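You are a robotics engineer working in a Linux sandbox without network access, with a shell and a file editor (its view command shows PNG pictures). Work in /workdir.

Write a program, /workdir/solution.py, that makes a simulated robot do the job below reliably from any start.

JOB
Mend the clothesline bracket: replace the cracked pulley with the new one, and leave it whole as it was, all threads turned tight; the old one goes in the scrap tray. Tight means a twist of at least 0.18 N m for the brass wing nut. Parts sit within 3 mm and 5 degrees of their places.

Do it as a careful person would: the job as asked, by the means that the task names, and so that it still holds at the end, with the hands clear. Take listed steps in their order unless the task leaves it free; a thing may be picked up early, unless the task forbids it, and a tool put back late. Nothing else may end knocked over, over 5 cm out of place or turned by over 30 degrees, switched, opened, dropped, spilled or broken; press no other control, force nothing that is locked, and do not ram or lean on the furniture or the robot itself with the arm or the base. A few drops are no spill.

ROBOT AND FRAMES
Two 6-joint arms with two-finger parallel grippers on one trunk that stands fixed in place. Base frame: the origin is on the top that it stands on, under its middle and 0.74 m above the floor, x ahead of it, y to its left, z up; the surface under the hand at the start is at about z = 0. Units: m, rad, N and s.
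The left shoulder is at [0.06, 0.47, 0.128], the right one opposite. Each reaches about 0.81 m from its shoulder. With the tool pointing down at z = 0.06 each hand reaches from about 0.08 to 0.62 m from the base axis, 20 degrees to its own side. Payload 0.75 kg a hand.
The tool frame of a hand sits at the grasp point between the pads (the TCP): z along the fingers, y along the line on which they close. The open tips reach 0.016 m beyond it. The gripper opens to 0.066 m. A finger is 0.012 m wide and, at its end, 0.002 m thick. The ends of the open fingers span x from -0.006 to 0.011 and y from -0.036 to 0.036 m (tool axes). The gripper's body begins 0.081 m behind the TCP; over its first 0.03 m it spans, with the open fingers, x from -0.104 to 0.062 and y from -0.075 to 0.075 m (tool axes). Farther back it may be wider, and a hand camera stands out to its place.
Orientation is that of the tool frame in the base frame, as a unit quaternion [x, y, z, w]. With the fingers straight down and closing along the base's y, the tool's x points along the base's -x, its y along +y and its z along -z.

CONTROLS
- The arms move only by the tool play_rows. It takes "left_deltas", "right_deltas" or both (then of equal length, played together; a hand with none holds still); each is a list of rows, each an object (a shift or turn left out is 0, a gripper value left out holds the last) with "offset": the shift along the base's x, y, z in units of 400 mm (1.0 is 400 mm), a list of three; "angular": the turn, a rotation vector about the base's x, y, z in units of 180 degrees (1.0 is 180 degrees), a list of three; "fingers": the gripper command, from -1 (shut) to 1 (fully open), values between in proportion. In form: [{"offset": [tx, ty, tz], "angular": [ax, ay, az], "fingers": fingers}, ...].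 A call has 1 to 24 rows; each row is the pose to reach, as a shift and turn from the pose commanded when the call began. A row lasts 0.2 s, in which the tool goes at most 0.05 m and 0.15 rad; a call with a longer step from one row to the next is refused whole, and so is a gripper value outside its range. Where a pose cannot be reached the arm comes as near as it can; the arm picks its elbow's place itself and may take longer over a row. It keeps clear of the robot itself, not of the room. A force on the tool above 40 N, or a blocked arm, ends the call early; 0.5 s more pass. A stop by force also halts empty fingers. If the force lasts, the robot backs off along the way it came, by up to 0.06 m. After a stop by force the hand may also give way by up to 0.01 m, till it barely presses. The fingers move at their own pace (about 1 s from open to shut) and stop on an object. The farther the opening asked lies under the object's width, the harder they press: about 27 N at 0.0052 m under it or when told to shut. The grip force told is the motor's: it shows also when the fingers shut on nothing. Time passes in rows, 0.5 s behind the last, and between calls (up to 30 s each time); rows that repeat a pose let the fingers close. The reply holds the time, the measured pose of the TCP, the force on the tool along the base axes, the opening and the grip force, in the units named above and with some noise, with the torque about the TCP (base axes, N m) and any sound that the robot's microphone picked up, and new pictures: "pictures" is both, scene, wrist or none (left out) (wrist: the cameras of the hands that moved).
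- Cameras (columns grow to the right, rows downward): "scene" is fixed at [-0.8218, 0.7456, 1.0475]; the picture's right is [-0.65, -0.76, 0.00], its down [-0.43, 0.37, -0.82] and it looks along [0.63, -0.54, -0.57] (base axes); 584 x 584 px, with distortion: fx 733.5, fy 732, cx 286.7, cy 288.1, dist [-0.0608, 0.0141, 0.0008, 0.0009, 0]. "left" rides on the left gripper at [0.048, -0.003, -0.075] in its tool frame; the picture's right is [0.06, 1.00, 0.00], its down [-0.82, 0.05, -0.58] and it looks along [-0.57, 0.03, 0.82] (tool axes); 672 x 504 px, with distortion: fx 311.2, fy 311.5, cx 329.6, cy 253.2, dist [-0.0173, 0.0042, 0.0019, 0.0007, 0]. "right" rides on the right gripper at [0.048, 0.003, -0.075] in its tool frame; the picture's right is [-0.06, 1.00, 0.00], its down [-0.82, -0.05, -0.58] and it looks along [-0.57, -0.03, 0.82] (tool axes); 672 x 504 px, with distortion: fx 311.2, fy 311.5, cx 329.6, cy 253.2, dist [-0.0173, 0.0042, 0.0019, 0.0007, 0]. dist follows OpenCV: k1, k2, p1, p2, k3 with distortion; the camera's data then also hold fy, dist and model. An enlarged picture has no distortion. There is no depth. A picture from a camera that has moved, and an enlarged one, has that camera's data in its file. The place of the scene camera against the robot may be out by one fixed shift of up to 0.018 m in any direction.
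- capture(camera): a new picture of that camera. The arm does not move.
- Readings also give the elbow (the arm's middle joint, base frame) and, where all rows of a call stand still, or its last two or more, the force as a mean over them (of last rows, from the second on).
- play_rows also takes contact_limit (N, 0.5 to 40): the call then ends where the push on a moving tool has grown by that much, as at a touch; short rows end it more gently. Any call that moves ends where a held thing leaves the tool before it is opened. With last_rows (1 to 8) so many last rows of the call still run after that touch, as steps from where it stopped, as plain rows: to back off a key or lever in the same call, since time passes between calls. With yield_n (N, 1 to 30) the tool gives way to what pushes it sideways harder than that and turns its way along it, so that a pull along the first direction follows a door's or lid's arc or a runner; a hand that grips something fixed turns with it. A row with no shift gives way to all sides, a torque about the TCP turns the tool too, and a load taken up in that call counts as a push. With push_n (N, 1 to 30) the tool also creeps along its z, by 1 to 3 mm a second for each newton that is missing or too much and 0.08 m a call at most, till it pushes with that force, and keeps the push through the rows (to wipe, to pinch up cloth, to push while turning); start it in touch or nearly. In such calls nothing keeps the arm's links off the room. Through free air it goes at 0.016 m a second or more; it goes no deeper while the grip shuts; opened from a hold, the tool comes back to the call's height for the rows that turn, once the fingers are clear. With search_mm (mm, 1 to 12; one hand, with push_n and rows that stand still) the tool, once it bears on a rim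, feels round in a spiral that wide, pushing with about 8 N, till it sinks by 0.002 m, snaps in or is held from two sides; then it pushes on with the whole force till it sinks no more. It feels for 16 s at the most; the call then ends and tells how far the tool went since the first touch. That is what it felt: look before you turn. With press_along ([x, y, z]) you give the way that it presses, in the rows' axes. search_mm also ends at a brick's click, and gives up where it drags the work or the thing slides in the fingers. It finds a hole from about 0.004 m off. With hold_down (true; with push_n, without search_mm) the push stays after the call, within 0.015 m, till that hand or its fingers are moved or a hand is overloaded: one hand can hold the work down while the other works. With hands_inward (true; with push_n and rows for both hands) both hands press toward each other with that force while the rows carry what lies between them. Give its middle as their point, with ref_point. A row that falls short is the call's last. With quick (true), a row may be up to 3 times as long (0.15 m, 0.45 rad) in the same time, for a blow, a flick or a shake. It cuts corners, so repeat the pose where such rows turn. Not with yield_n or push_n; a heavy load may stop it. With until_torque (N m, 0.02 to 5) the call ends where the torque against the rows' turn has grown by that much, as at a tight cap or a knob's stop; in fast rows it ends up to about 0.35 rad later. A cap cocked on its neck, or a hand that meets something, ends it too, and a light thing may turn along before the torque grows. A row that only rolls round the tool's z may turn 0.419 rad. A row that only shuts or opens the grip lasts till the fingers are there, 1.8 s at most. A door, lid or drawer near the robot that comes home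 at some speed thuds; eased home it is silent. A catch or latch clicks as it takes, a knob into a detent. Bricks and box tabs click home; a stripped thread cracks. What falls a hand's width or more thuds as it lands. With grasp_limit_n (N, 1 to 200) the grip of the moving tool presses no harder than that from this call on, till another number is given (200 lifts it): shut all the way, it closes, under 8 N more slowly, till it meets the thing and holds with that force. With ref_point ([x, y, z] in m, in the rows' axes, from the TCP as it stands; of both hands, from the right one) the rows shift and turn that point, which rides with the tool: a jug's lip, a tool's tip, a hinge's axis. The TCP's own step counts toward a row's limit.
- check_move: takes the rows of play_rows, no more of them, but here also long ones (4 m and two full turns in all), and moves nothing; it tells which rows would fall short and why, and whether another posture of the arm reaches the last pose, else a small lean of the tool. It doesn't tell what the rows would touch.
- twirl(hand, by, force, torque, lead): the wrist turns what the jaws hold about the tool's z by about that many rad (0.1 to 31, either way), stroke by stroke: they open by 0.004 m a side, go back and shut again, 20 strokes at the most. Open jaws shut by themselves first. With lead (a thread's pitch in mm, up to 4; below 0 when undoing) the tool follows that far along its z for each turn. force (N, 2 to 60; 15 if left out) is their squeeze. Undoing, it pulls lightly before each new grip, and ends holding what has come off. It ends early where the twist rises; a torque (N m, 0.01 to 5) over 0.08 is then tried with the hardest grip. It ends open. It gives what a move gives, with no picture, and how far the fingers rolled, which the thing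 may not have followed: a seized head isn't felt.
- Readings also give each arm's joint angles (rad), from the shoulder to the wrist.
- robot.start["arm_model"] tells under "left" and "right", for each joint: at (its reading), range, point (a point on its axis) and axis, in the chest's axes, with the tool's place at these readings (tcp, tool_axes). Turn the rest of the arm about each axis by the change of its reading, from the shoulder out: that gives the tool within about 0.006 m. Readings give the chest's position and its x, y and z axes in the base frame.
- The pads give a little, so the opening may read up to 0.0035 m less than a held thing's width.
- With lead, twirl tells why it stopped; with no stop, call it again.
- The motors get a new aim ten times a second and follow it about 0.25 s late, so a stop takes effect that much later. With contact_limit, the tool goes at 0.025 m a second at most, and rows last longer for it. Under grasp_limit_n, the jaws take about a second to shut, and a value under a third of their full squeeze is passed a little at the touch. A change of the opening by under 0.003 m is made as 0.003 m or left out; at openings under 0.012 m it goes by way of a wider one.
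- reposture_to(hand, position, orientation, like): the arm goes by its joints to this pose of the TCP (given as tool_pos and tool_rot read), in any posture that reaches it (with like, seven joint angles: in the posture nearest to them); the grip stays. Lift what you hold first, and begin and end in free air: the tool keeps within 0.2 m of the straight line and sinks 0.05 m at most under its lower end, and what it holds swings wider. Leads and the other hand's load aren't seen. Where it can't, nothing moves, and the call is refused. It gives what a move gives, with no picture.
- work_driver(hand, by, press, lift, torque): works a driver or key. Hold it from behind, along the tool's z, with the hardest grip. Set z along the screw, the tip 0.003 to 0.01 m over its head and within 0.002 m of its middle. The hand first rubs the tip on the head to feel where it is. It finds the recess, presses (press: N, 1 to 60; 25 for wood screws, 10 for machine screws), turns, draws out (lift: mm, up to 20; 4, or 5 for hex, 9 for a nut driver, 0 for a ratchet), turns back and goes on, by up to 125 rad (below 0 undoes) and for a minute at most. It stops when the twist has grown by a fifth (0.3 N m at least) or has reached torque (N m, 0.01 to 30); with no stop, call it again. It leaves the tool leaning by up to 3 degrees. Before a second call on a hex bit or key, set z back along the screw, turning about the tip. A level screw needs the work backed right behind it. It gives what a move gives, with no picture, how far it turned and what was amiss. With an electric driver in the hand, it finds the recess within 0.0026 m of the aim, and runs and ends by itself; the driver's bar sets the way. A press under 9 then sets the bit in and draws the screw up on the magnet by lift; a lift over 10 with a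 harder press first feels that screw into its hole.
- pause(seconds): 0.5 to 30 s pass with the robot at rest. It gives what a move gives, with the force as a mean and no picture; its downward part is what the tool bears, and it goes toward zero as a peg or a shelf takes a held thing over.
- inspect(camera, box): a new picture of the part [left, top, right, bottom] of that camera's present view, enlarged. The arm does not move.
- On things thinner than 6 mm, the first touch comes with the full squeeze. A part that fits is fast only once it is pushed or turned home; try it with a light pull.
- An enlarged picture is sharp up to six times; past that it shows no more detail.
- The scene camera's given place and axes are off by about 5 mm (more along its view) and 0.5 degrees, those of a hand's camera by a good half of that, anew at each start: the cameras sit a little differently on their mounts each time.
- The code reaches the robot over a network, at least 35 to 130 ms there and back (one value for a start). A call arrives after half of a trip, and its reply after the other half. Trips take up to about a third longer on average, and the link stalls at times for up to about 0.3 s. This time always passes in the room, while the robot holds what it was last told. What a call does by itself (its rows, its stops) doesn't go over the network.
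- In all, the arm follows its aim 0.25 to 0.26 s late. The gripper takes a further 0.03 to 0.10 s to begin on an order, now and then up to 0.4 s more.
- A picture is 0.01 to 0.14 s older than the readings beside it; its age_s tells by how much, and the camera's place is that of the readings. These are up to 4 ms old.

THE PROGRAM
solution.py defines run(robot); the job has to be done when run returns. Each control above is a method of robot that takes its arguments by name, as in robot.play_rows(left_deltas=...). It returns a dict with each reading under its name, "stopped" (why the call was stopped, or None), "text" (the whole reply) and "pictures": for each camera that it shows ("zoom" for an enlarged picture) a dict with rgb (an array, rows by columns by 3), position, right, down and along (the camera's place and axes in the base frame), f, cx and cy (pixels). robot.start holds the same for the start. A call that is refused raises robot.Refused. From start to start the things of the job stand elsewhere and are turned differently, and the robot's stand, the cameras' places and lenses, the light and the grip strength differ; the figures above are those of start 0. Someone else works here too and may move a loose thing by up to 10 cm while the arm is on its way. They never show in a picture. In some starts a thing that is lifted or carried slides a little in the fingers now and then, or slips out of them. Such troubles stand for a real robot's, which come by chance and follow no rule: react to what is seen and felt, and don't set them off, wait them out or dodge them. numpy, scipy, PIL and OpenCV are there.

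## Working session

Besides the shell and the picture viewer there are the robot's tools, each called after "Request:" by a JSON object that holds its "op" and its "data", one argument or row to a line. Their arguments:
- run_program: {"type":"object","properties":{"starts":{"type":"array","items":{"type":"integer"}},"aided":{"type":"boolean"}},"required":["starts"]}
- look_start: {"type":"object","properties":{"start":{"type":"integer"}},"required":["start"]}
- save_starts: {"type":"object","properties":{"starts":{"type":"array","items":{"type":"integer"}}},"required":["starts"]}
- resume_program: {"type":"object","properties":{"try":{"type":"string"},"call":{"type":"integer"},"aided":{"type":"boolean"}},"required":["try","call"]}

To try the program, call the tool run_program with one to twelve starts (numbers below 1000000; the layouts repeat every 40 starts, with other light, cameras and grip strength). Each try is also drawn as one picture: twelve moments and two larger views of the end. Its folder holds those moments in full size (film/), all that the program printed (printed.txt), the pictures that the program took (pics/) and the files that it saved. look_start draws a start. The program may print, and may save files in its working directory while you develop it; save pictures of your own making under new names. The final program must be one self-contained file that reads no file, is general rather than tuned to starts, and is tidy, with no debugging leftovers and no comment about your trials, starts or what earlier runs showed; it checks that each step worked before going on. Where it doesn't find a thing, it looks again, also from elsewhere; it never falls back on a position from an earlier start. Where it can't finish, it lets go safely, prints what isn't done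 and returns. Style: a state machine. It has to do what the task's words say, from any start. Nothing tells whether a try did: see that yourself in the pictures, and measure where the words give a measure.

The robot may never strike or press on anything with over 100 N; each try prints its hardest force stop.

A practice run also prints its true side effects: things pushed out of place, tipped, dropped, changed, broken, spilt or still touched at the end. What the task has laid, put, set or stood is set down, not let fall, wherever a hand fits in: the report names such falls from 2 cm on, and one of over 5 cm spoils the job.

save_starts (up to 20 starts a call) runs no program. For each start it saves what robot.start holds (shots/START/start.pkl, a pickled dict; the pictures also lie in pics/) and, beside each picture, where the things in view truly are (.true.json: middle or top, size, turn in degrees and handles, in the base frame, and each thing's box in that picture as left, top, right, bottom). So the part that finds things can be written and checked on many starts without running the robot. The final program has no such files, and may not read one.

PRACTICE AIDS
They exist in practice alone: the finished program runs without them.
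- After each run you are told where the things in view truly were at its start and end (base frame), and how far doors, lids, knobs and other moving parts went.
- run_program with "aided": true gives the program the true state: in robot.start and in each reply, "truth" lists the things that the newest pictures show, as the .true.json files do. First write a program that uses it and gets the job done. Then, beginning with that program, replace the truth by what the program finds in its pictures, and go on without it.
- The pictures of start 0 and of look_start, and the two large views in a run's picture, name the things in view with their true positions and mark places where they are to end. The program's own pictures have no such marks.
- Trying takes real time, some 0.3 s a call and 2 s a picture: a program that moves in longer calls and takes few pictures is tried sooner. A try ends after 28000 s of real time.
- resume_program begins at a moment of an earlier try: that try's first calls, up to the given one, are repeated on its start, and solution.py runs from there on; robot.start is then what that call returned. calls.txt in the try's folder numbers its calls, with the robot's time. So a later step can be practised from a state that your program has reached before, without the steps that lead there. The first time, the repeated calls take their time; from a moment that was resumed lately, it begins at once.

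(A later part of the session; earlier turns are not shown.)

```bash
cd /workdir; ls; ls runs/020_start0; cat runs/020_start0/dbg.txt | head -80; cat dev/build.sh; cat dev/ed.py
```

```text
__pycache__
dev
pics
runs
shots
solution.py
start0
calls.txt
dbg.txt
film
film.png
pics
printed.txt
solution.py
v0019_align.jpg
v0036_align.jpg
v0040_align.jpg
v0040_follow_FAIL.jpg
v0040_follow_FAIL.pkl
v0046_align.jpg
v0046_follow_FAIL.jpg
v0046_follow_FAIL.pkl
v0046_search_FAIL.jpg
v0046_search_FAIL.pkl
v0050_align.jpg
v0050_follow_FAIL.jpg
v0050_follow_FAIL.pkl
v0050_search_FAIL.jpg
v0050_search_FAIL.pkl
v0054_align.jpg
v0054_follow_FAIL.jpg
v0054_follow_FAIL.pkl
v0054_search_FAIL.jpg
v0054_search_FAIL.pkl
v0058_align.jpg
v0058_follow.jpg
v0062_align.jpg
v0062_follow_FAIL.jpg
v0062_follow_FAIL.pkl
v0068_align.jpg
v0068_follow_FAIL.jpg
v0068_follow_FAIL.pkl
v0068_search_FAIL.jpg
v0068_search_FAIL.pkl
v0072_align.jpg
v0072_follow_FAIL.jpg
v0072_follow_FAIL.pkl
v0072_search_FAIL.jpg
v0072_search_FAIL.pkl
v0076_align.jpg
v0076_follow_FAIL.jpg
v0076_follow_FAIL.pkl
v0076_search_FAIL.jpg
v0076_search_FAIL.pkl
v0080_align.jpg
v0080_follow.jpg
v0084_align.jpg
v0084_follow_FAIL.jpg
v0084_follow_FAIL.pkl
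v0090_align.jpg
v0090_follow_FAIL.jpg
v0090_follow_FAIL.pkl
v0090_search_FAIL.jpg
v0090_search_FAIL.pkl
v0094_align.jpg
v0094_follow_FAIL.jpg
v0094_follow_FAIL.pkl
v0094_search_FAIL.jpg
v0094_search_FAIL.pkl
v0098_align.jpg
v0098_follow_FAIL.jpg
v0098_follow_FAIL.pkl
v0098_search_FAIL.jpg
v0098_search_FAIL.pkl
v0102_align.jpg
v0102_follow.jpg
v0106_align.jpg
v0106_follow_FAIL.jpg
v0106_follow_FAIL.pkl
v0112_align.jpg
v0112_follow_FAIL.jpg
v0112_follow_FAIL.pkl
v0112_search_FAIL.jpg
v0112_search_FAIL.pkl
v0116_align.jpg
v0116_follow_FAIL.jpg
v0116_follow_FAIL.pkl
v0116_search_FAIL.jpg
v0116_search_FAIL.pkl
v0120_align.jpg
v0120_follow_FAIL.jpg
v0120_follow_FAIL.pkl
v0120_search_FAIL.jpg
v0120_search_FAIL.pkl
v0124_align.jpg
v0124_follow.jpg
v0128_align.jpg
v0128_follow_FAIL.jpg
v0128_follow_FAIL.pkl
v0134_align.jpg
v0134_follow_FAIL.jpg
v0134_follow_FAIL.pkl
v0134_search_FAIL.jpg
v0134_search_FAIL.pkl
v0138_align.jpg
v0138_follow_FAIL.jpg
v0138_follow_FAIL.pkl
v0138_search_FAIL.jpg
v0138_search_FAIL.pkl
v0142_align.jpg
v0142_follow_FAIL.jpg
v0142_follow_FAIL.pkl
v0142_search_FAIL.jpg
v0142_search_FAIL.pkl
v0146_align.jpg
v0146_follow_FAIL.jpg
v0146_follow_FAIL.pkl
v0146_search_FAIL.jpg
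v0146_search_FAIL.pkl
v0150_align.jpg
v0150_follow_FAIL.jpg
v0150_follow_FAIL.pkl
v0150_search_FAIL.jpg
v0150_search_FAIL.pkl
v0154_align.jpg
v0154_follow_FAIL.jpg
v0154_follow_FAIL.pkl
v0154_search_FAIL.jpg
v0154_search_FAIL.pkl
v0158_align.jpg
v0158_follow_FAIL.jpg
v0158_follow_FAIL.pkl
v0158_search_FAIL.jpg
v0158_search_FAIL.pkl
v0162_align.jpg
v0162_follow_FAIL.jpg
v0162_follow_FAIL.pkl
v0162_search_FAIL.jpg
v0162_search_FAIL.pkl
v0166_align.jpg
v0166_follow_FAIL.jpg
v0166_follow_FAIL.pkl
v0166_search_FAIL.jpg
v0166_search_FAIL.pkl
v0172_align.jpg
v0172_follow_FAIL.jpg
v0172_follow_FAIL.pkl
v0172_search_FAIL.jpg
v0172_search_FAIL.pkl
v0178_align.jpg
v0178_follow_FAIL.jpg
v0178_follow_FAIL.pkl
v0178_search_FAIL.jpg
v0178_search_FAIL.pkl
v0184_align.jpg
v0184_follow.jpg
v0190_align.jpg
v0190_follow_FAIL.jpg
v0190_follow_FAIL.pkl
v0196_align.jpg
v0196_follow_FAIL.jpg
v0196_follow_FAIL.pkl
v0196_search_FAIL.jpg
v0196_search_FAIL.pkl
v0200_align.jpg
v0200_follow_FAIL.jpg
v0200_follow_FAIL.pkl
v0200_search_FAIL.jpg
v0200_search_FAIL.pkl
v0204_align.jpg
v0204_follow_FAIL.jpg
v0204_follow_FAIL.pkl
v0204_search_FAIL.jpg
v0204_search_FAIL.pkl
v0208_align.jpg
v0208_follow.jpg
v0212_align.jpg
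v0212_follow_FAIL.jpg
v0212_follow_FAIL.pkl
v0218_align.jpg
v0218_follow_FAIL.jpg
v0218_follow_FAIL.pkl
v0218_search_FAIL.jpg
v0218_search_FAIL.pkl
v0222_align.jpg
v0222_follow_FAIL.jpg
v0222_follow_FAIL.pkl
v0222_search_FAIL.jpg
v0222_search_FAIL.pkl
v0226_align.jpg
v0226_follow_FAIL.jpg
v0226_follow_FAIL.pkl
v0226_search_FAIL.jpg
v0226_search_FAIL.pkl
v0230_align.jpg
v0230_follow.jpg
v0234_align.jpg
v0234_follow_FAIL.jpg
v0234_follow_FAIL.pkl
v0240_align.jpg
v0240_follow_FAIL.jpg
v0240_follow_FAIL.pkl
v0240_search_FAIL.jpg
v0240_search_FAIL.pkl
v0244_align.jpg
v0244_follow_FAIL.jpg
v0244_follow_FAIL.pkl
v0244_search_FAIL.jpg
v0244_search_FAIL.pkl
v0248_align.jpg
v0248_follow_FAIL.jpg
v0248_follow_FAIL.pkl
v0248_search_FAIL.jpg
v0248_search_FAIL.pkl
v0252_align.jpg
v0252_follow.jpg
v0256_align.jpg
v0256_follow_FAIL.jpg
v0256_follow_FAIL.pkl
v0262_align.jpg
v0262_follow_FAIL.jpg
v0262_follow_FAIL.pkl
v0262_search_FAIL.jpg
v0262_search_FAIL.pkl
v0266_align.jpg
v0266_follow_FAIL.jpg
v0266_follow_FAIL.pkl
v0266_search_FAIL.jpg
v0266_search_FAIL.pkl
v0270_align.jpg
v0270_follow_FAIL.jpg
v0270_follow_FAIL.pkl
v0270_search_FAIL.jpg
v0270_search_FAIL.pkl
v0274_align.jpg
v0274_follow.jpg
v0278_align.jpg
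v0278_follow_FAIL.jpg
v0278_follow_FAIL.pkl
v0284_align.jpg
v0284_follow_FAIL.jpg
v0284_follow_FAIL.pkl
v0284_search_FAIL.jpg
v0284_search_FAIL.pkl
v0288_align.jpg
v0288_follow_FAIL.jpg
v0288_follow_FAIL.pkl
v0288_search_FAIL.jpg
v0288_search_FAIL.pkl
v0292_align.jpg
v0292_follow_FAIL.jpg
v0292_follow_FAIL.pkl
v0292_search_FAIL.jpg
v0292_search_FAIL.pkl
v0296_align.jpg
v0296_follow.jpg
v0300_align.jpg
v0300_follow_FAIL.jpg
v0300_follow_FAIL.pkl
v0306_align.jpg
v0306_follow_FAIL.jpg
v0306_follow_FAIL.pkl
v0306_search_FAIL.jpg
v0306_search_FAIL.pkl
v0310_align.jpg
v0310_follow_FAIL.jpg
v0310_follow_FAIL.pkl
v0310_search_FAIL.jpg
v0310_search_FAIL.pkl
v0314_align.jpg
v0314_follow_FAIL.jpg
v0314_follow_FAIL.pkl
v0314_search_FAIL.jpg
v0314_search_FAIL.pkl
v0318_align.jpg
v0318_follow.jpg
v0322_align.jpg
v0322_follow_FAIL.jpg
v0322_follow_FAIL.pkl
v0328_align.jpg
v0328_follow_FAIL.jpg
v0328_follow_FAIL.pkl
v0328_search_FAIL.jpg
v0328_search_FAIL.pkl
v0332_align.jpg
v0332_follow_FAIL.jpg
v0332_follow_FAIL.pkl
v0332_search_FAIL.jpg
v0332_search_FAIL.pkl
v0336_align.jpg
v0336_follow_FAIL.jpg
v0336_follow_FAIL.pkl
v0336_search_FAIL.jpg
v0336_search_FAIL.pkl
v0340_align.jpg
v0340_follow.jpg
v0344_align.jpg
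v0344_follow_FAIL.jpg
v0344_follow_FAIL.pkl
v0350_align.jpg
v0350_follow_FAIL.jpg
v0350_follow_FAIL.pkl
v0350_search_FAIL.jpg
v0350_search_FAIL.pkl
v0354_align.jpg
v0354_follow_FAIL.jpg
v0354_follow_FAIL.pkl
v0354_search_FAIL.jpg
v0354_search_FAIL.pkl
v0358_align.jpg
v0358_follow_FAIL.jpg
v0358_follow_FAIL.pkl
v0358_search_FAIL.jpg
v0358_search_FAIL.pkl
v0362_align.jpg
v0362_follow.jpg
v0366_align.jpg
v0366_follow_FAIL.jpg
v0366_follow_FAIL.pkl
  36   48.6    align left False ['0.00/0'] [0.0, 0.0, 0.0] [0.0, 0.0, 0.0]
  36   48.6    align left False ['0.00/0'] [0.0, 0.0, 0.0] [0.0, 0.0, 0.0]
  36   48.6    align left True ['1.00/53'] [-0.4, 21.5, 6.9] [1.9, 0.6, 1.3]
  36   48.6    align left True ['0.96/117'] [-2.8, -1.1, -0.5] [0.5, -0.5, -0.1]
  36   48.6    align left True ['0.91/106'] [-0.0, 0.2, 0.1] [0.6, -0.1, 0.1]
  36   48.6    align left True ['0.94/106'] [2.3, -0.7, 0.2] [0.1, -0.2, 0.3]
  36   48.6    align left False ['0.00/0'] [0.0, 0.0, 0.0] [0.0, 0.0, 0.0]
  36   48.6    align left False ['0.00/0'] [0.0, 0.0, 0.0] [0.0, 0.0, 0.0]
  36   48.6    align right False ['0.95/21'] [0.0, 0.0, 0.0] [0.0, 0.0, 0.0]
  36   48.6    align right False ['0.00/0'] [0.0, 0.0, 0.0] [0.0, 0.0, 0.0]
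  36   48.6    align right False ['1.00/26'] [0.0, 0.0, 0.0] [0.0, 0.0, 0.0]
  36   48.6    align right True ['0.91/219'] [2.6, 11.1, -0.8] [-2.3, -1.1, -1.9]
  36   48.6    align right True ['0.92/178'] [0.9, -1.0, 1.3] [0.2, 0.2, -0.1]
  36   48.6    align right True ['0.95/135'] [-2.2, -0.8, 1.8] [-0.0, 0.3, -0.2]
  36   48.6    align right False ['0.00/0'] [0.0, 0.0, 0.0] [0.0, 0.0, 0.0]
  36   48.6    align right False ['0.00/0'] [0.0, 0.0, 0.0] [0.0, 0.0, 0.0]
  36   48.6   search scrap tray True ['1.00/89', '1.00/89', '0.99/87', '0.98/85', '0.92/46', '1.00/50', '0.43/23', '0.20/12'] [225.1, 197.7, 0.0] y95 t0.0 TRUE [230.0, 195.0, 14.0] y-86 t0 err [-4.9, 2.7, 0.0]
  36   48.6   search new pulley True ['1.00/14', '0.98/94', '0.97/77', '0.99/76', '1.00/38'] [234.2, -330.7, 0.0] y-1 t0.0 TRUE [234.0, -332.0, 9.0] y-114 t0 err [0.2, 1.3, 0.0]
  36   48.6 ## unscrew wing nut
  37   48.6  plan strokes right 2.96 [200.2, -196.9, 107.5] y-179 t0.0 [0. 0. 1.] 0.4s
  38   48.6   route right [[255, -402, 302], [200, -197, 182], [200, -197, 182]] 0.1s
  40   60.6    align right True ['0.97/315'] [1.5, 1.9, -2.3] [-0.4, 0.4, 0.4]
  40   60.6   follow wing nut False [] [197.6, -197.7, 88.0] y91 t0.0 d [0.0, 0.0, 0.0] tool [-0.9, 5.1, 92.1] TRUE [195.0, -195.0, 99.0] y-90 t0 err [2.6, -2.7, -0.5]
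  40   60.6 ## unscrew: the wing nut is not where it was
  42   64.3 ## find wing nut
  44   64.3   route right [[198, -196, 180], [198, -198, 200], [198, -198, 200]] 0.1s
  46   65.6    align right True ['0.98/329'] [0.4, -0.0, -0.4] [-0.1, -0.1, 0.1]
  46   65.6   follow wing nut False ['0.12/11', '0.12/11'] [197.6, -197.7, 88.0] y91 t0.0 d [0.0, 0.0, 0.0] tool [-2.1, 2.3, 108.8] TRUE [195.0, -195.0, 99.0] y-90 t0 err [2.6, -2.7, -0.5]
  46   65.6   search wing nut False [] [197.6, -197.7, 88.0] y91 t0.0 TRUE [195.0, -195.0, 99.0] y-90 t0 err [2.6, -2.7, -0.5]
  48   65.6   route right [[198, -197, 200], [180, -180, 200], [180, -180, 200]] 0.1s
  50   67.4    align right True ['0.94/305'] [-0.2, 0.4, 0.4] [0.1, -0.3, -0.1]
  50   67.4   follow wing nut False ['0.43/56', '0.43/56', '0.33/42', '0.35/45', '0.28/36'] [197.6, -197.7, 88.0] y91 t0.0 d [0.0, 0.0, 0.0] tool [-19.8, -14.0, 113.2] TRUE [195.0, -195.0, 99.0] y-90 t0 err [2.6, -2.7, -0.5]
  50   67.4   search wing nut False [] [197.6, -197.7, 88.0] y91 t0.0 TRUE [195.0, -195.0, 99.0] y-90 t0 err [2.6, -2.7, -0.5]
  52   67.4   route right [[179, -180, 200], [290, -180, 200], [290, -180, 200]] 0.1s
  54   70.0    align right False ['1.00/4'] [0.0, 0.0, 0.0] [0.0, 0.0, 0.0]
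  54   70.0   follow wing nut False [] [197.6, -197.7, 88.0] y91 t0.0 d [0.0, 0.0, 0.0] tool [87.6, -14.3, 110.7] TRUE [195.0, -195.0, 99.0] y-90 t0 err [2.6, -2.7, -0.5]
  54   70.0   search wing nut False [] [197.6, -197.7, 88.0] y91 t0.0 TRUE [195.0, -195.0, 99.0] y-90 t0 err [2.6, -2.7, -0.5]
  56   70.0   route right [[290, -180, 200], [70, -180, 200], [70, -180, 200]] 0.1s
  58   73.2    align right True ['0.82/125'] [0.4, 0.4, 1.6] [0.3, -0.2, -0.2]
  58   73.2   follow wing nut True ['0.79/38'] [199.0, -197.4, 86.7] y91 t0.2 d [1.4, 0.3, -1.3] tool [-127.1, -19.3, 116.0] TRUE [195.0, -195.0, 99.0] y-90 t0 err [4.0, -2.4, -1.8]
  58   73.2 ## unscrew wing nut
  59   73.2  plan strokes right 2.96 [199.6, -197.3, 107.5] y-179 t0.0 [0. 0. 1.] 0.9s
  60   73.2   route right [[70, -180, 202], [200, -197, 182], [200, -197, 182]] 0.1s
  62   76.5    align right True ['0.97/312'] [-1.0, -0.1, -1.6] [-0.3, 0.7, 0.1]
  62   76.5   follow wing nut False [] [199.4, -197.1, 86.7] y91 t0.2 d [0.0, 0.0, 0.0] tool [-2.2, 6.1, 95.2] TRUE [195.0, -195.0, 99.0] y-90 t0 err [4.4, -2.1, -1.8]
  62   76.5 ## unscrew: the wing nut is not where it was
  64   79.8 ## find wing nut
  66   79.8   route right [[200, -198, 181], [199, -197, 200], [199, -197, 200]] 0.1s
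  68   81.0    align right True ['0.96/320'] [0.4, -0.2, -0.5] [-0.1, -0.1, 0.1]
  68   81.0   follow wing nut False [] [199.4, -197.1, 86.7] y91 t0.2 d [0.0, 0.0, 0.0] tool [-2.8, 3.5, 108.7] TRUE [195.0, -195.0, 99.0] y-90 t0 err [4.4, -2.1, -1.8]
  68   81.0   search wing nut False [] [199.4, -197.1, 86.7] y91 t0.2 TRUE [195.0, -195.0, 99.0] y-90 t0 err [4.4, -2.1, -1.8]
  70   81.0   route right [[200, -197, 199], [180, -180, 200], [180, -180, 200]] 0.1s
  72   82.8    align right True ['0.94/307'] [-0.3, -0.1, 0.7] [0.1, -0.2, 0.1]
  72   82.8   follow wing nut False ['0.26/31', '0.25/28', '0.27/30', '0.25/27'] [199.4, -197.1, 86.7] y91 t0.2 d [0.0, 0.0, 0.0] tool [-20.7, -11.6, 113.5] TRUE [195.0, -195.0, 99.0] y-90 t0 err [4.4, -2.1, -1.8]
  72   82.8   search wing nut False [] [199.4, -197.1, 86.7] y91 t0.2 TRUE [195.0, -195.0, 99.0] y-90 t0 err [4.4, -2.1, -1.8]
  74   82.8   route right [[180, -180, 201], [290, -180, 200], [290, -180, 200]] 0.1s
  76   85.3    align right False ['0.00/0'] [0.0, 0.0, 0.0] [0.0, 0.0, 0.0]
  76   85.3   follow wing nut False [] [199.4, -197.1, 86.7] y91 t0.2 d [0.0, 0.0, 0.0] tool [88.2, -14.1, 112.3] TRUE [195.0, -195.0, 99.0] y-90 t0 err [4.4, -2.1, -1.8]
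  76   85.3   search wing nut False [] [199.4, -197.1, 86.7] y91 t0.2 TRUE [195.0, -195.0, 99.0] y-90 t0 err [4.4, -2.1, -1.8]
  78   85.3   route right [[290, -180, 200], [70, -180, 200], [70, -180, 200]] 0.1s
  80   88.3    align right True ['0.82/125'] [0.5, 0.9, 1.4] [0.4, -0.2, -0.2]
  80   88.3   follow wing nut True ['0.79/38'] [199.1, -197.1, 86.8] y91 t0.1 d [-0.3, 0.0, 0.1] tool [-127.8, -19.4, 117.4] TRUE [195.0, -195.0, 99.0] y-90 t0 err [4.1, -2.1, -1.7]
  80   88.3 ## unscrew wing nut
  81   88.3  plan strokes right 2.96 [199.7, -197.1, 107.5] y-179 t0.0 [0. 0. 1.] 1.1s
  82   88.3   route right [[69, -179, 201], [200, -197, 182], [200, -197, 182]] 0.1s
  84   91.8    align right True ['0.96/314'] [-0.5, -0.4, -1.6] [-0.3, 0.6, 0.2]
  84   91.8   follow wing nut False [] [199.2, -196.8, 86.8] y91 t0.1 d [0.0, 0.0, 0.0] tool [0.1, 5.7, 96.4] TRUE [195.0, -195.0, 99.0] y-90 t0 err [4.2, -1.8, -1.7]
  84   91.8 ## unscrew: the wing nut is not where it was
  86   94.7 ## find wing nut
  88   94.7   route right [[200, -197, 181], [199, -197, 200], [199, -197, 200]] 0.1s
  90   95.9    align right True ['0.98/326'] [0.1, -0.1, -0.1] [-0.1, -0.0, -0.0]
  90   95.9   follow wing nut False [] [199.2, -196.8, 86.8] y91 t0.1 d [0.0, 0.0, 0.0] tool [0.4, 4.6, 110.7] TRUE [195.0, -195.0, 99.0] y-90 t0 err [4.2, -1.8, -1.7]
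  90   95.9   search wing nut False [] [199.2, -196.8, 86.8] y91 t0.1 TRUE [195.0, -195.0, 99.0] y-90 t0 err [4.2, -1.8, -1.7]
  92   95.9   route right [[199, -197, 200], [180, -180, 200], [180, -180, 200]] 0.1s
  94   97.7    align right True ['0.95/316'] [-0.3, 0.2, 0.3] [0.1, -0.2, 0.1]
  94   97.7   follow wing nut False ['0.25/31', '0.24/29', '0.27/30', '0.24/30'] [199.2, -196.8, 86.8] y91 t0.1 d [0.0, 0.0, 0.0] tool [-18.5, -10.6, 114.0] TRUE [195.0, -195.0, 99.0] y-90 t0 err [4.2, -1.8, -1.7]
  94   97.7   search wing nut False [] [199.2, -196.8, 86.8] y91 t0.1 TRUE [195.0, -195.0, 99.0] y-90 t0 err [4.2, -1.8, -1.7]
  96   97.7   route right [[179, -180, 200], [290, -180, 200], [290, -180, 200]] 0.1s
  98  100.2    align right False ['0.00/0'] [0.0, 0.0, 0.0] [0.0, 0.0, 0.0]
  98  100.2   follow wing nut False [] [199.2, -196.8, 86.8] y91 t0.1 d [0.0, 0.0, 0.0] tool [87.5, -15.9, 112.6] TRUE [195.0, -195.0, 99.0] y-90 t0 err [4.2, -1.8, -1.7]
#!/bin/bash
# build.sh [final | SAVE_ALL level]
cd /workdir/dev
if [ "$1" = final ]; then cat src/*.py > ../solution.py; else cat src/*.py dev_tail.py | sed "s/^SAVE_ALL = 0/SAVE_ALL = ${1:-0}/" > ../solution.py; fi
python3 -m py_compile ../solution.py && wc -l ../solution.py
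# tiny edit helper: sub(file, old, new), between(file, start, end, new)
def _f(name):
    import glob; return glob.glob(f'/workdir/dev/src/*{name}*.py')[0] if '.' not in name else '/workdir/dev/' + name
def sub(name, old, new, n=1):
    s = open(_f(name)).read(); assert s.count(old) >= 1 and (n == 0 or s.count(old) == n), (s.count(old), old[:80]); open(_f(name), 'w').write(s.replace(old, new))
def between(name, start, end, new):
    s = open(_f(name)).read(); assert s.count(start) == 1, (s.count(start), start); a = s.index(start); b = s.index(end, a + 1) if end else len(s); open(_f(name), 'w').write(s[:a] + new + s[b:])
```

```bash
cd /workdir/dev; cat src/00_head.py src/10_shapes.py src/20_sight.py
```

```text
"""Mend the clothesline bracket: swap its cracked pulley for the new one.

The hand cameras are aligned on their own fingers and the arms on the bracket.  Every
loose thing is followed by fitting its shape to the pictures.  A state machine (Job)
picks the next step from what is known about the things and checks each step by sight.
Lengths are in metres, except in the shape tables, which are in millimetres.
"""
import itertools
from collections import Counter, namedtuple

import cv2
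import numpy as np
from scipy import ndimage
from scipy.spatial import ConvexHull
from scipy.spatial.transform import Rotation

# ---------------------------------------------------------------- poses

UP = np.array([0.0, 0.0, 1.0])


def turn(vector):
    return cv2.Rodrigues(np.asarray(vector, float))[0]


def frame(rotation, position):
    pose = np.eye(4)
    pose[:3, :3], pose[:3, 3] = rotation, position
    return pose


def at(x=0.0, y=0.0, z=0.0, yaw=0.0):
    return frame(turn([0, 0, yaw]), [x, y, z])


def turned(x=0.0, y=0.0, z=0.0):
    return frame(turn([x, y, z]), [0, 0, 0])


def inverse(pose):
    return frame(pose[:3, :3].T, -pose[:3, :3].T @ pose[:3, 3])


def apply(pose, points):
    return np.asarray(points) @ pose[:3, :3].T + pose[:3, 3]


def gap(goal, pose):
    """The shift and the turn (six numbers) that bring pose to goal."""
    return np.r_[goal[:3, 3] - pose[:3, 3], Rotation.from_matrix(goal[:3, :3] @ pose[:3, :3].T).as_rotvec()]


def moved(pose, change):
    return frame(turn(change[3:]) @ pose[:3, :3], pose[:3, 3] + change[:3])


def shifted(pose, shift):
    return frame(pose[:3, :3], pose[:3, 3] + shift)


def spun(pose, pivot, angle):
    """The pose turned about the upright line through pivot, anticlockwise from above."""
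    return at(*pivot, angle) @ at(*-pivot) @ pose


def level(pose):
    return at(*pose[:3, 3], yaw_of(pose))


def yaw_of(pose):
    return np.arctan2(pose[1, 0], pose[0, 0])


def yaw_from(start, pose):
    return wrap(yaw_of(pose) - yaw_of(start))


def tilt_of(pose):
    return np.arccos(np.clip(pose[2, 2], -1, 1))


def apart(one, other):
    """The level distance between two poses."""
    return np.hypot(*(one[:2, 3] - other[:2, 3]))


def wrap(angle, period=2 * np.pi):
    return (angle + period / 2) % period - period / 2


def hand_down(x, y, z, yaw=0.0, lean=0.0):
    """A tool pose with the fingers down, leant about the line on which they close."""
    return at(x, y, z, yaw) @ turned(y=np.pi + lean)


# ---------------------------------------------------------------- shapes

# A body is a list of convex parts.  A part without a colour only hides what lies behind
# it; a traced part has an outline that is sharp enough to measure with.
Part = namedtuple('Part', 'colour points traced', defaults=[True])


def angles(count, span=2 * np.pi):
    return np.arange(count) * span / count


def box(xs, ys, zs):
    return np.array(list(itertools.product(xs, ys, zs))) / 1000


def disc(radius, zs, x=0, y=0, corners=40):
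    return np.array([(x + radius * np.cos(a), y + radius * np.sin(a), z) for a in angles(corners) for z in zs]) / 1000


def pulley_body(colour, x=0, z=0):
    return [Part(colour, disc(28, (z, z + 2.5), x)), Part(colour, disc(28, (z + 15.5, z + 18), x))]


def nut_body():
    wing = ((5, 2), (7, 2), (15.5, 8), (18, 14), (17.5, 19), (14.5, 21), (11.5, 20), (6, 11))
    wings = [np.array([(side * x, y, z) for x, z in wing for y in (-1.8, 1.8)]) / 1000 for side in (-1, 1)]
    return [Part('brass', points) for points in [disc(7, (0, 11), corners=24)] + wings]


def bar_body():
    holes = [Part('hole', disc(3.6, (10.1,), x, corners=16)) for x in (-90, 0, 90)]
    return [Part(None, box((-112, 112), (-12, 12), (0, 9.9))), Part('grey', box((-112, 112), (-12, 12), (10,)))] + holes


def tray_body():
    corners = itertools.product((-1, 1), repeat=2)
    rings = [disc(9, (z,), sx * (51 - inset), sy * (46 - inset), 16) for sx, sy in corners for z, inset in ((0, 2), (28, 0))]
    return [Part('red', np.vstack(rings))]


def bracket_body():
    """What stays in place: arm, blocks, wall plate, pins and the two sound pulleys."""
    parts = [Part(None, box((-163, 184), (-12.5, 12.5), (31, 55))), Part('grey', box((-160, 184), (-11, 11), (56,)), False),
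             Part(None, box((183, 188), (-41, 41), (3, 84))), Part(None, disc(4, (56.5, 86), corners=8))]
    for x in (-140, 152):
        parts += [Part(None, box((x - 16, x + 16), (-51, 51), (0, 35))), Part(None, box((x - 9, x + 9), (-15, 15), (31, 59)))]
    for x in (-90, 90):
        parts += pulley_body('green', x, 59) + [Part(None, disc(3, (88.2, 102.5), x, corners=8))]
    return parts


def finger_slice(width, side, height):
    """The corners of a finger's cross-section, so many millimetres behind its tip."""
    inner, outer, z = width * 500, width * 500 + 1.83 + 0.435 * height, 16 - height
    corners = [(-2.35 - 0.361 * height, inner + 0.102 * height), (-2.35 - 0.361 * height, outer),
               (7.6 + 0.203 * height, outer), (7.6 + 0.203 * height, inner + 0.102 * height)]
    return np.array([(x, side * y, z) for x, y in corners]) / 1000


def fingers_body(width):
    return [Part('dark', np.vstack([finger_slice(width, side, height) for height in span]), span[0] == 0)
            for side in (-1, 1) for span in ((0, 40), (36, 95))]


def hand_points(width):
    """Points spread over the fingers, their rail, the camera, the handle and the wrist."""
    def grid(*spans):
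        return box(*(np.linspace(low, high, 1 + int(np.ceil((high - low) / 16))) for low, high in spans))
    points = []
    for side, height in itertools.product((-1, 1), (0, 6, 12, 20, 28, 36, 45, 55, 65, 80, 95)):
        corners = finger_slice(width, side, min(height, 65))
        corners[:, 2] = (16 - height) / 1000
        corners[2:, 0] += 0.009 * (height >= 55)
        points += [corners, (corners + np.roll(corners, 1, axis=0)) / 2]
    points += [grid((-24, 24), (-75, 75), (-81, -81)), grid((45, 66), (-22, 22), (-72, -72)),
               box((-24, 0, 24), (-75, 75), (-110,)), box((66,), (-22, 0, 22), (-95,)),
               grid((-110, -30), (-22, 22), (-106, -106)), box((-110,), (-22, 0, 22), (-126, -146)),
               disc(34, (-125, -155, -185, -215), corners=8)]
    return np.vstack(points)


def solid(points):
    """The faces of a convex solid, as rows of outward normal and offset."""
    return np.unique(ConvexHull(points).equations.round(5), axis=0)


def solids_of(body):
    return [solid(part.points) for part in body if np.ptp(part.points[:, 2]) > 0]


def grasp_at(height, yaw, lean=0.0, x=0.0, y=0.0):
    """The tool's pose on a thing when the middle of the pads' ends is at that height on it."""
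    return hand_down(x, y, height, yaw, lean) @ at(-0.0023, 0, -0.012)


# points: spread over its surface; yaws: turns at which it looks different; width: across the grasp;
# opening: of the fingers that go round it; grasps: for each lean, the tool's poses on it.
Kind = namedtuple('Kind', 'body solids points height yaws width opening grasps')


def pulley_kind(colour):
    points = disc(28, (0, 18), corners=16)
    grasps = [[grasp_at(0.007, yaw, lean) for yaw in angles(16)] for lean in np.radians([0, -15, 15, -30, 30])]
    return Kind(pulley_body(colour), [solid(points)], points, 0.018, [0.0], 0.056, 0.066, grasps)


NUT = Kind(nut_body(), solids_of(nut_body()), np.vstack([part.points for part in nut_body()])[::3], 0.021,
           angles(12, np.pi), 0.014, 0.05, [[grasp_at(0.0075, yaw) for yaw in angles(2)]])
BAR = Kind(bar_body(), solids_of(bar_body()), box(np.linspace(-112, 112, 15), (-12, 12), (0, 10)), 0.01,
           angles(24, np.pi), 0.024, 0.05, [[grasp_at(0.006, yaw) for yaw in angles(2)]])
TRAY = Kind(tray_body(),
            [solid(box((side * 54, side * 60), (-55, 55), (0, 28))) for side in (-1, 1)]
            + [solid(box((-60, 60), (side * 49, side * 55), (0, 28))) for side in (-1, 1)],
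            box(np.linspace(-58, 58, 7), np.linspace(-53, 53, 7), (2, 20)), 0.028, angles(12, np.pi), 0.003, 0.024,
            [[grasp_at(0.02, yaw + flip, 0, *apply(at(yaw=yaw), [along, wall, 0])[:2]) for flip in angles(2)
              for yaw, wall in zip(angles(4), (0.053, 0.058) * 2) for along in (-0.03, 0, 0.03)]])
BRACKET = Kind(bracket_body(), solids_of(bracket_body()), None, 0.1, [], 0, 0, [])
POLE = [solid(disc(50, (0, 40), corners=12)),
        solid(np.vstack([disc(42, (40,), corners=12), disc(30, (110,), corners=12)])),
        solid(np.vstack([disc(23, (100,), corners=12), disc(23, (600,), -160, corners=12)]))]


# ---------------------------------------------------------------- sight

WOOD = np.array([180.0, 135.0, 78.0])
Stroke = namedtuple('Stroke', 'part own corners')
Fit = namedtuple('Fit', 'values spread support edges')


def white_balance(pictures):
    """Channel gains that bring the table top to its standard colour."""
    pixels = np.vstack([cv2.blur(picture['rgb'], (5, 5))[:250:4, ::4].reshape(-1, 3) for picture in pictures]) + 1.0
    red, green, blue = pixels.T
    wood = (red > 50) & (blue < 0.65 * red) & (green > 0.5 * red) & (green < red)
    return WOOD / np.median(pixels[wood], axis=0) if wood.sum() > 100 else np.ones(3)


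def camera_pose(picture):
    axes = np.array([picture['right'], picture['down'], picture['along']], float).T
    return frame(Rotation.from_matrix(axes).as_matrix(), picture['position'])


def sample(image, pixels):
    pixels = np.asarray(pixels, np.float32)
    return cv2.remap(image, pixels[..., 0], pixels[..., 1], cv2.INTER_LINEAR, borderMode=cv2.BORDER_REPLICATE)


class View:
    """One picture, with the camera's pose in the room and the bodies known to be in it."""

    def __init__(self, picture, gains):
        self.focus = np.array([picture['f'], picture.get('fy', picture['f'])])
        self.centre = np.array([picture['cx'], picture['cy']])
        matrix = np.eye(3)
        matrix[:2, :2], matrix[:2, 2] = np.diag(self.focus), self.centre
        rgb = cv2.undistort(np.ascontiguousarray(picture['rgb']), matrix, np.array(picture.get('dist', [0] * 5), float))
        self.size = np.array(rgb.shape[1::-1])
        r, g, b = cv2.split(cv2.GaussianBlur(rgb * gains.astype(np.float32), (0, 0), 0.8))
        pale = b - 0.7 * g + 17
        # A field is linear in the colours and falls off across a thing's edge.
        self.field = {'green': g - r, 'red': r - 1.4 * g, 'brass': -pale, 'grey': pale, 'cream': pale,
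                      'hole': -pale, 'dark': -r - g - b}
        grey = (b > 0.8 * g) & (g > 55) & (r < 1.3 * g) & (r > 0.8 * g)
        self.shows = {
            'green': g - r > 0.08 * (g + r) + 3,
            'red': r > 1.9 * g + 10,
            'brass': (pale < -15) & (r > g),
            'grey': grey,
            'cream': (g > 0.82 * r) & (g < 1.05 * r) & (b < 0.88 * g) & (pale > 5) & (g > 45),
            'hole': ~grey,
            'dark': np.maximum(r, b) < 75,
            'wood': (abs(r - 1.22 * g - 15) < 12 + np.maximum(pale, 0)) & (pale > -15) & (b < 0.87 * g) & (r > 1.15 * g) & (g > 45)}
        self.pose = np.eye(4)
        self.below = []     # (body, pose) of the things in the room
        self.above = []     # (body, pose) of the fingers and of what they hold

    def pixels(self, points):
        """Where points given in the camera's axes show."""
        return points[..., :2] / np.maximum(points[..., 2:], 1e-4) * self.focus + self.centre

    def inside(self, pixels, margin=3):
        return ((pixels > margin) & (pixels < self.size - 1 - margin)).all(axis=-1)

    def ground(self, pixel, height):
        """The point at that height which shows at the pixel, or None above the horizon."""
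        ray = self.pose[:3, :3] @ np.r_[(pixel - self.centre) / self.focus, 1]
        return self.pose[:3, 3] + ray * (height - self.pose[2, 3]) / ray[2] if ray[2] < -0.2 else None

    def corners(self, part, pose):
        """The corners of a part's outline, in the camera's axes."""
        points = apply(inverse(self.pose) @ pose, part.points)
        behind = points[:, 2] < 0.01
        if behind.all():
            return None
        if behind.any():
            a, b = points[behind][:, None], points[~behind][None]
            cuts = a + (b - a) * (0.01 - a[..., 2:]) / (b[..., 2:] - a[..., 2:])
            points = np.vstack([points[~behind], cuts.reshape(-1, 3)])
        return points[cv2.convexHull(self.pixels(points).astype(np.float32), returnPoints=False)[:, 0]]

    def paint(self, body=(), pose=None, held=False):
        """Draw all parts from the bottom up.  Gives them and, per pixel, the number of the top one."""
        def parts(bodies):
            return [(part, where, parts is body) for parts, where in bodies for part in parts]
        own = [(body, pose)]
        layers = sorted(parts(self.below + own * (not held)), key=lambda e: (e[0].points @ e[1][2, :3]).min() + e[1][2, 3])
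        strokes, numbers = [], np.full(self.size[::-1], -1, np.int16)
        for part, where, is_own in layers + parts(self.above + own * held):
            corners = self.corners(part, where)
            if corners is None:
                continue
            outline = np.round(self.pixels(corners) * 8).astype(np.int32)
            cv2.fillConvexPoly(numbers, outline, len(strokes), shift=3)
            if not is_own and part.colour in (None, 'dark', 'brass'):
                cv2.polylines(numbers, [outline], True, len(strokes), 4, shift=3)
            strokes.append(Stroke(part, is_own, corners))
        return strokes, numbers

    def outline(self, body, pose, held):
        """Points on the body's visible edges: per colour, in the body's axes, with pixels and normals."""
        strokes, numbers = self.paint(body, pose, held)
        colours = np.array([stroke.part.colour for stroke in strokes] + [None])
        for number, (part, own, corners) in enumerate(strokes):
            if not (own and part.colour and part.traced):
                continue
            ends = np.vstack([corners, corners[:1]])
            path = self.pixels(ends)
            sides = np.diff(path, axis=0)
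            length = np.r_[0, np.cumsum(np.hypot(*sides.T) + 1e-9)]
            spots = np.arange(1, length[-1], 4.0 if length[-1] > 200 else 2.5)
            pixels = np.c_[np.interp(spots, length, path[:, 0]), np.interp(spots, length, path[:, 1])]
            depths = 1 / np.interp(spots, length, 1 / ends[:, 2])
            normals = (sides[:, ::-1] * [1, -1] / np.diff(length)[:, None])[np.searchsorted(length, spots) - 1]
            keep = self.inside(pixels, 5)
            pixels, depths, normals = pixels[keep], depths[keep], normals[keep]
            inner, outer = (numbers[tuple(np.round(pixels + step * normals).astype(int).T[::-1])] for step in (-1.5, 2.5))
            keep = (colours[inner] == part.colour) & (outer < number) & (colours[outer] != part.colour)
            if keep.any():
                points = np.c_[(pixels - self.centre) / self.focus, np.ones(len(pixels))] * depths[:, None]
                yield part.colour, apply(inverse(pose) @ self.pose, points[keep]), pixels[keep], normals[keep]

    def edges(self, colour, pixels, normals, reach):
        """For each point, how far along its normal the colour ends, or NaN if it does not."""
        steps = np.arange(-reach - 2, reach + 2.1, 0.5)
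        lines = pixels[:, None] + normals[:, None] * steps[:, None]
        field, shows = sample(self.field[colour], lines), sample(self.shows[colour].view(np.uint8), lines) > 0
        fall = field[:, 3:-5] - field[:, 5:-3]
        proper = (shows[:, :-8] | shows[:, 2:-6]) & ~shows[:, 8:] & self.inside(lines[:, 4:-4])
        worth = fall * proper / (1 + (steps[4:-4] / reach) ** 2)
        rows, best = np.arange(len(pixels)), np.clip(worth.argmax(axis=1), 1, fall.shape[1] - 2)
        a, b, c = (fall[rows, best + k] for k in (-1, 0, 1))
        offsets = steps[4:-4][best] + 0.5 * np.clip((a - c) / np.minimum(2 * (a - 2 * b + c), -1e-6), -1, 1)
        return np.where(proper[rows, best] & (b > 2), offsets, np.nan)

    def match(self, body, pose, reach, held=False):
        """Slide the body's picture by up to reach pixels.  Gives the best agreement (up to 1) and its pose."""
        strokes, numbers = self.paint(body, pose, held)
        own = [number for number, stroke in enumerate(strokes) if stroke.own]
        if not own:
            return 0.0, pose
        numbers = numbers[::2, ::2]
        covered = np.array([not stroke.own and number > own[0] for number, stroke in enumerate(strokes)] + [False])[numbers]
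        alone = np.full(np.add(numbers.shape, 2 * reach), -1, np.int16)
        for number in own:
            outline = np.round((self.pixels(strokes[number].corners) / 2 + reach) * 8).astype(np.int32)
            cv2.fillConvexPoly(alone, outline, number, shift=3)
        left, top, wide, high = cv2.boundingRect(cv2.dilate((alone >= 0).view(np.uint8), np.ones((9, 9))))
        half, total, most = reach // 2, 0.0, 0.0
        for colour in {part.colour for part in body} - {None, 'hole'}:
            is_colour = np.array([stroke.part.colour == colour for stroke in strokes] + [False])
            area = is_colour[alone[top:top + high, left:left + wide]].astype(np.float32)
            if area.sum() < 4:
                continue
            rim = cv2.dilate(area, np.ones((7, 7))) - area
            template = area / area.sum() - rim / max(rim.sum(), 1)
            foreign = is_colour[numbers] & ~np.isin(numbers, own)
            seen = np.pad(np.where(covered | foreign, 0, self.shows[colour][::2, ::2] - 0.5).astype(np.float32), reach + half)
            total = total + cv2.matchTemplate(seen[top:top + high + 2 * half, left:left + wide + 2 * half], template, cv2.TM_CCORR)
            most += 1
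        if not most:
            return 0.0, pose
        _, best, _, spot = cv2.minMaxLoc(total)
        middle = apply(pose, np.vstack([part.points for part in body if part.colour]).mean(axis=0))
        there = self.ground(self.pixels(apply(inverse(self.pose), middle)) + 2 * (np.array(spot) - half), middle[2])
        return (0.0, pose) if there is None else (best / most, shifted(pose, there - middle))

    def fit(self, body, place, spread, start=None, held=False, reaches=(10, 6, 3, 2)):
        """Fit the body's outline to the picture.

        place(values) gives the body's pose; the values are expected round zero, with the
        covariance spread @ spread.T.  The first edges are sought from the pose start.
        """
        x, camera = np.zeros(spread.shape[1]), inverse(self.pose)
        for reach in reaches:
            traces = list(self.outline(body, place(spread @ x) if start is None else start, held))
            if not traces:
                return Fit(spread @ x, spread, 0.0, 0)
            offsets = np.concatenate([self.edges(colour, pixels, normals, reach) for colour, _, pixels, normals in traces])
            found = np.isfinite(offsets)
            points, pixels, normals = (np.vstack([trace[k] for trace in traces])[found] for k in (1, 2, 3))
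            targets = (pixels * normals).sum(axis=1) + offsets[found]

            def misses(x):
                return (self.pixels(apply(camera @ place(spread @ x), points)) * normals).sum(axis=1) - targets
            for scale in (100 if start is not None else reach, reach / 2, reach / 4):
                miss = misses(x)
                slopes = np.array([misses(x + step) - miss for step in np.eye(len(x)) * 1e-3]).T * 1e3
                weighted = slopes.T / (1 + (miss / scale) ** 2)
                normal = weighted @ slopes + np.eye(len(x))
                x = x - np.linalg.solve(normal, weighted @ miss + x)
            start = None
        good = int((abs(misses(x)) < 1.2).sum())
        return Fit(spread @ x, spread @ np.linalg.inv(np.linalg.cholesky(normal)).T, good / len(found), good)

    def blobs(self, colour, height):
        """The places at that height of the patches of a colour that no known body explains."""
        unexplained = self.shows[colour] & (self.paint()[1] < 0)
        _, _, stats, middles = cv2.connectedComponentsWithStats(cv2.dilate(unexplained.view(np.uint8), np.ones((3, 3))))
        for area, middle in zip(stats[1:, cv2.CC_STAT_AREA], middles[1:]):
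            point = self.ground(middle, height)
            if point is not None and area > 40:
                distance = np.linalg.norm(point - self.pose[:3, 3])
                depth = (point - self.pose[:3, 3]) @ self.pose[:3, 2]
                yield point, area * depth ** 3 / distance / self.focus.prod()
```

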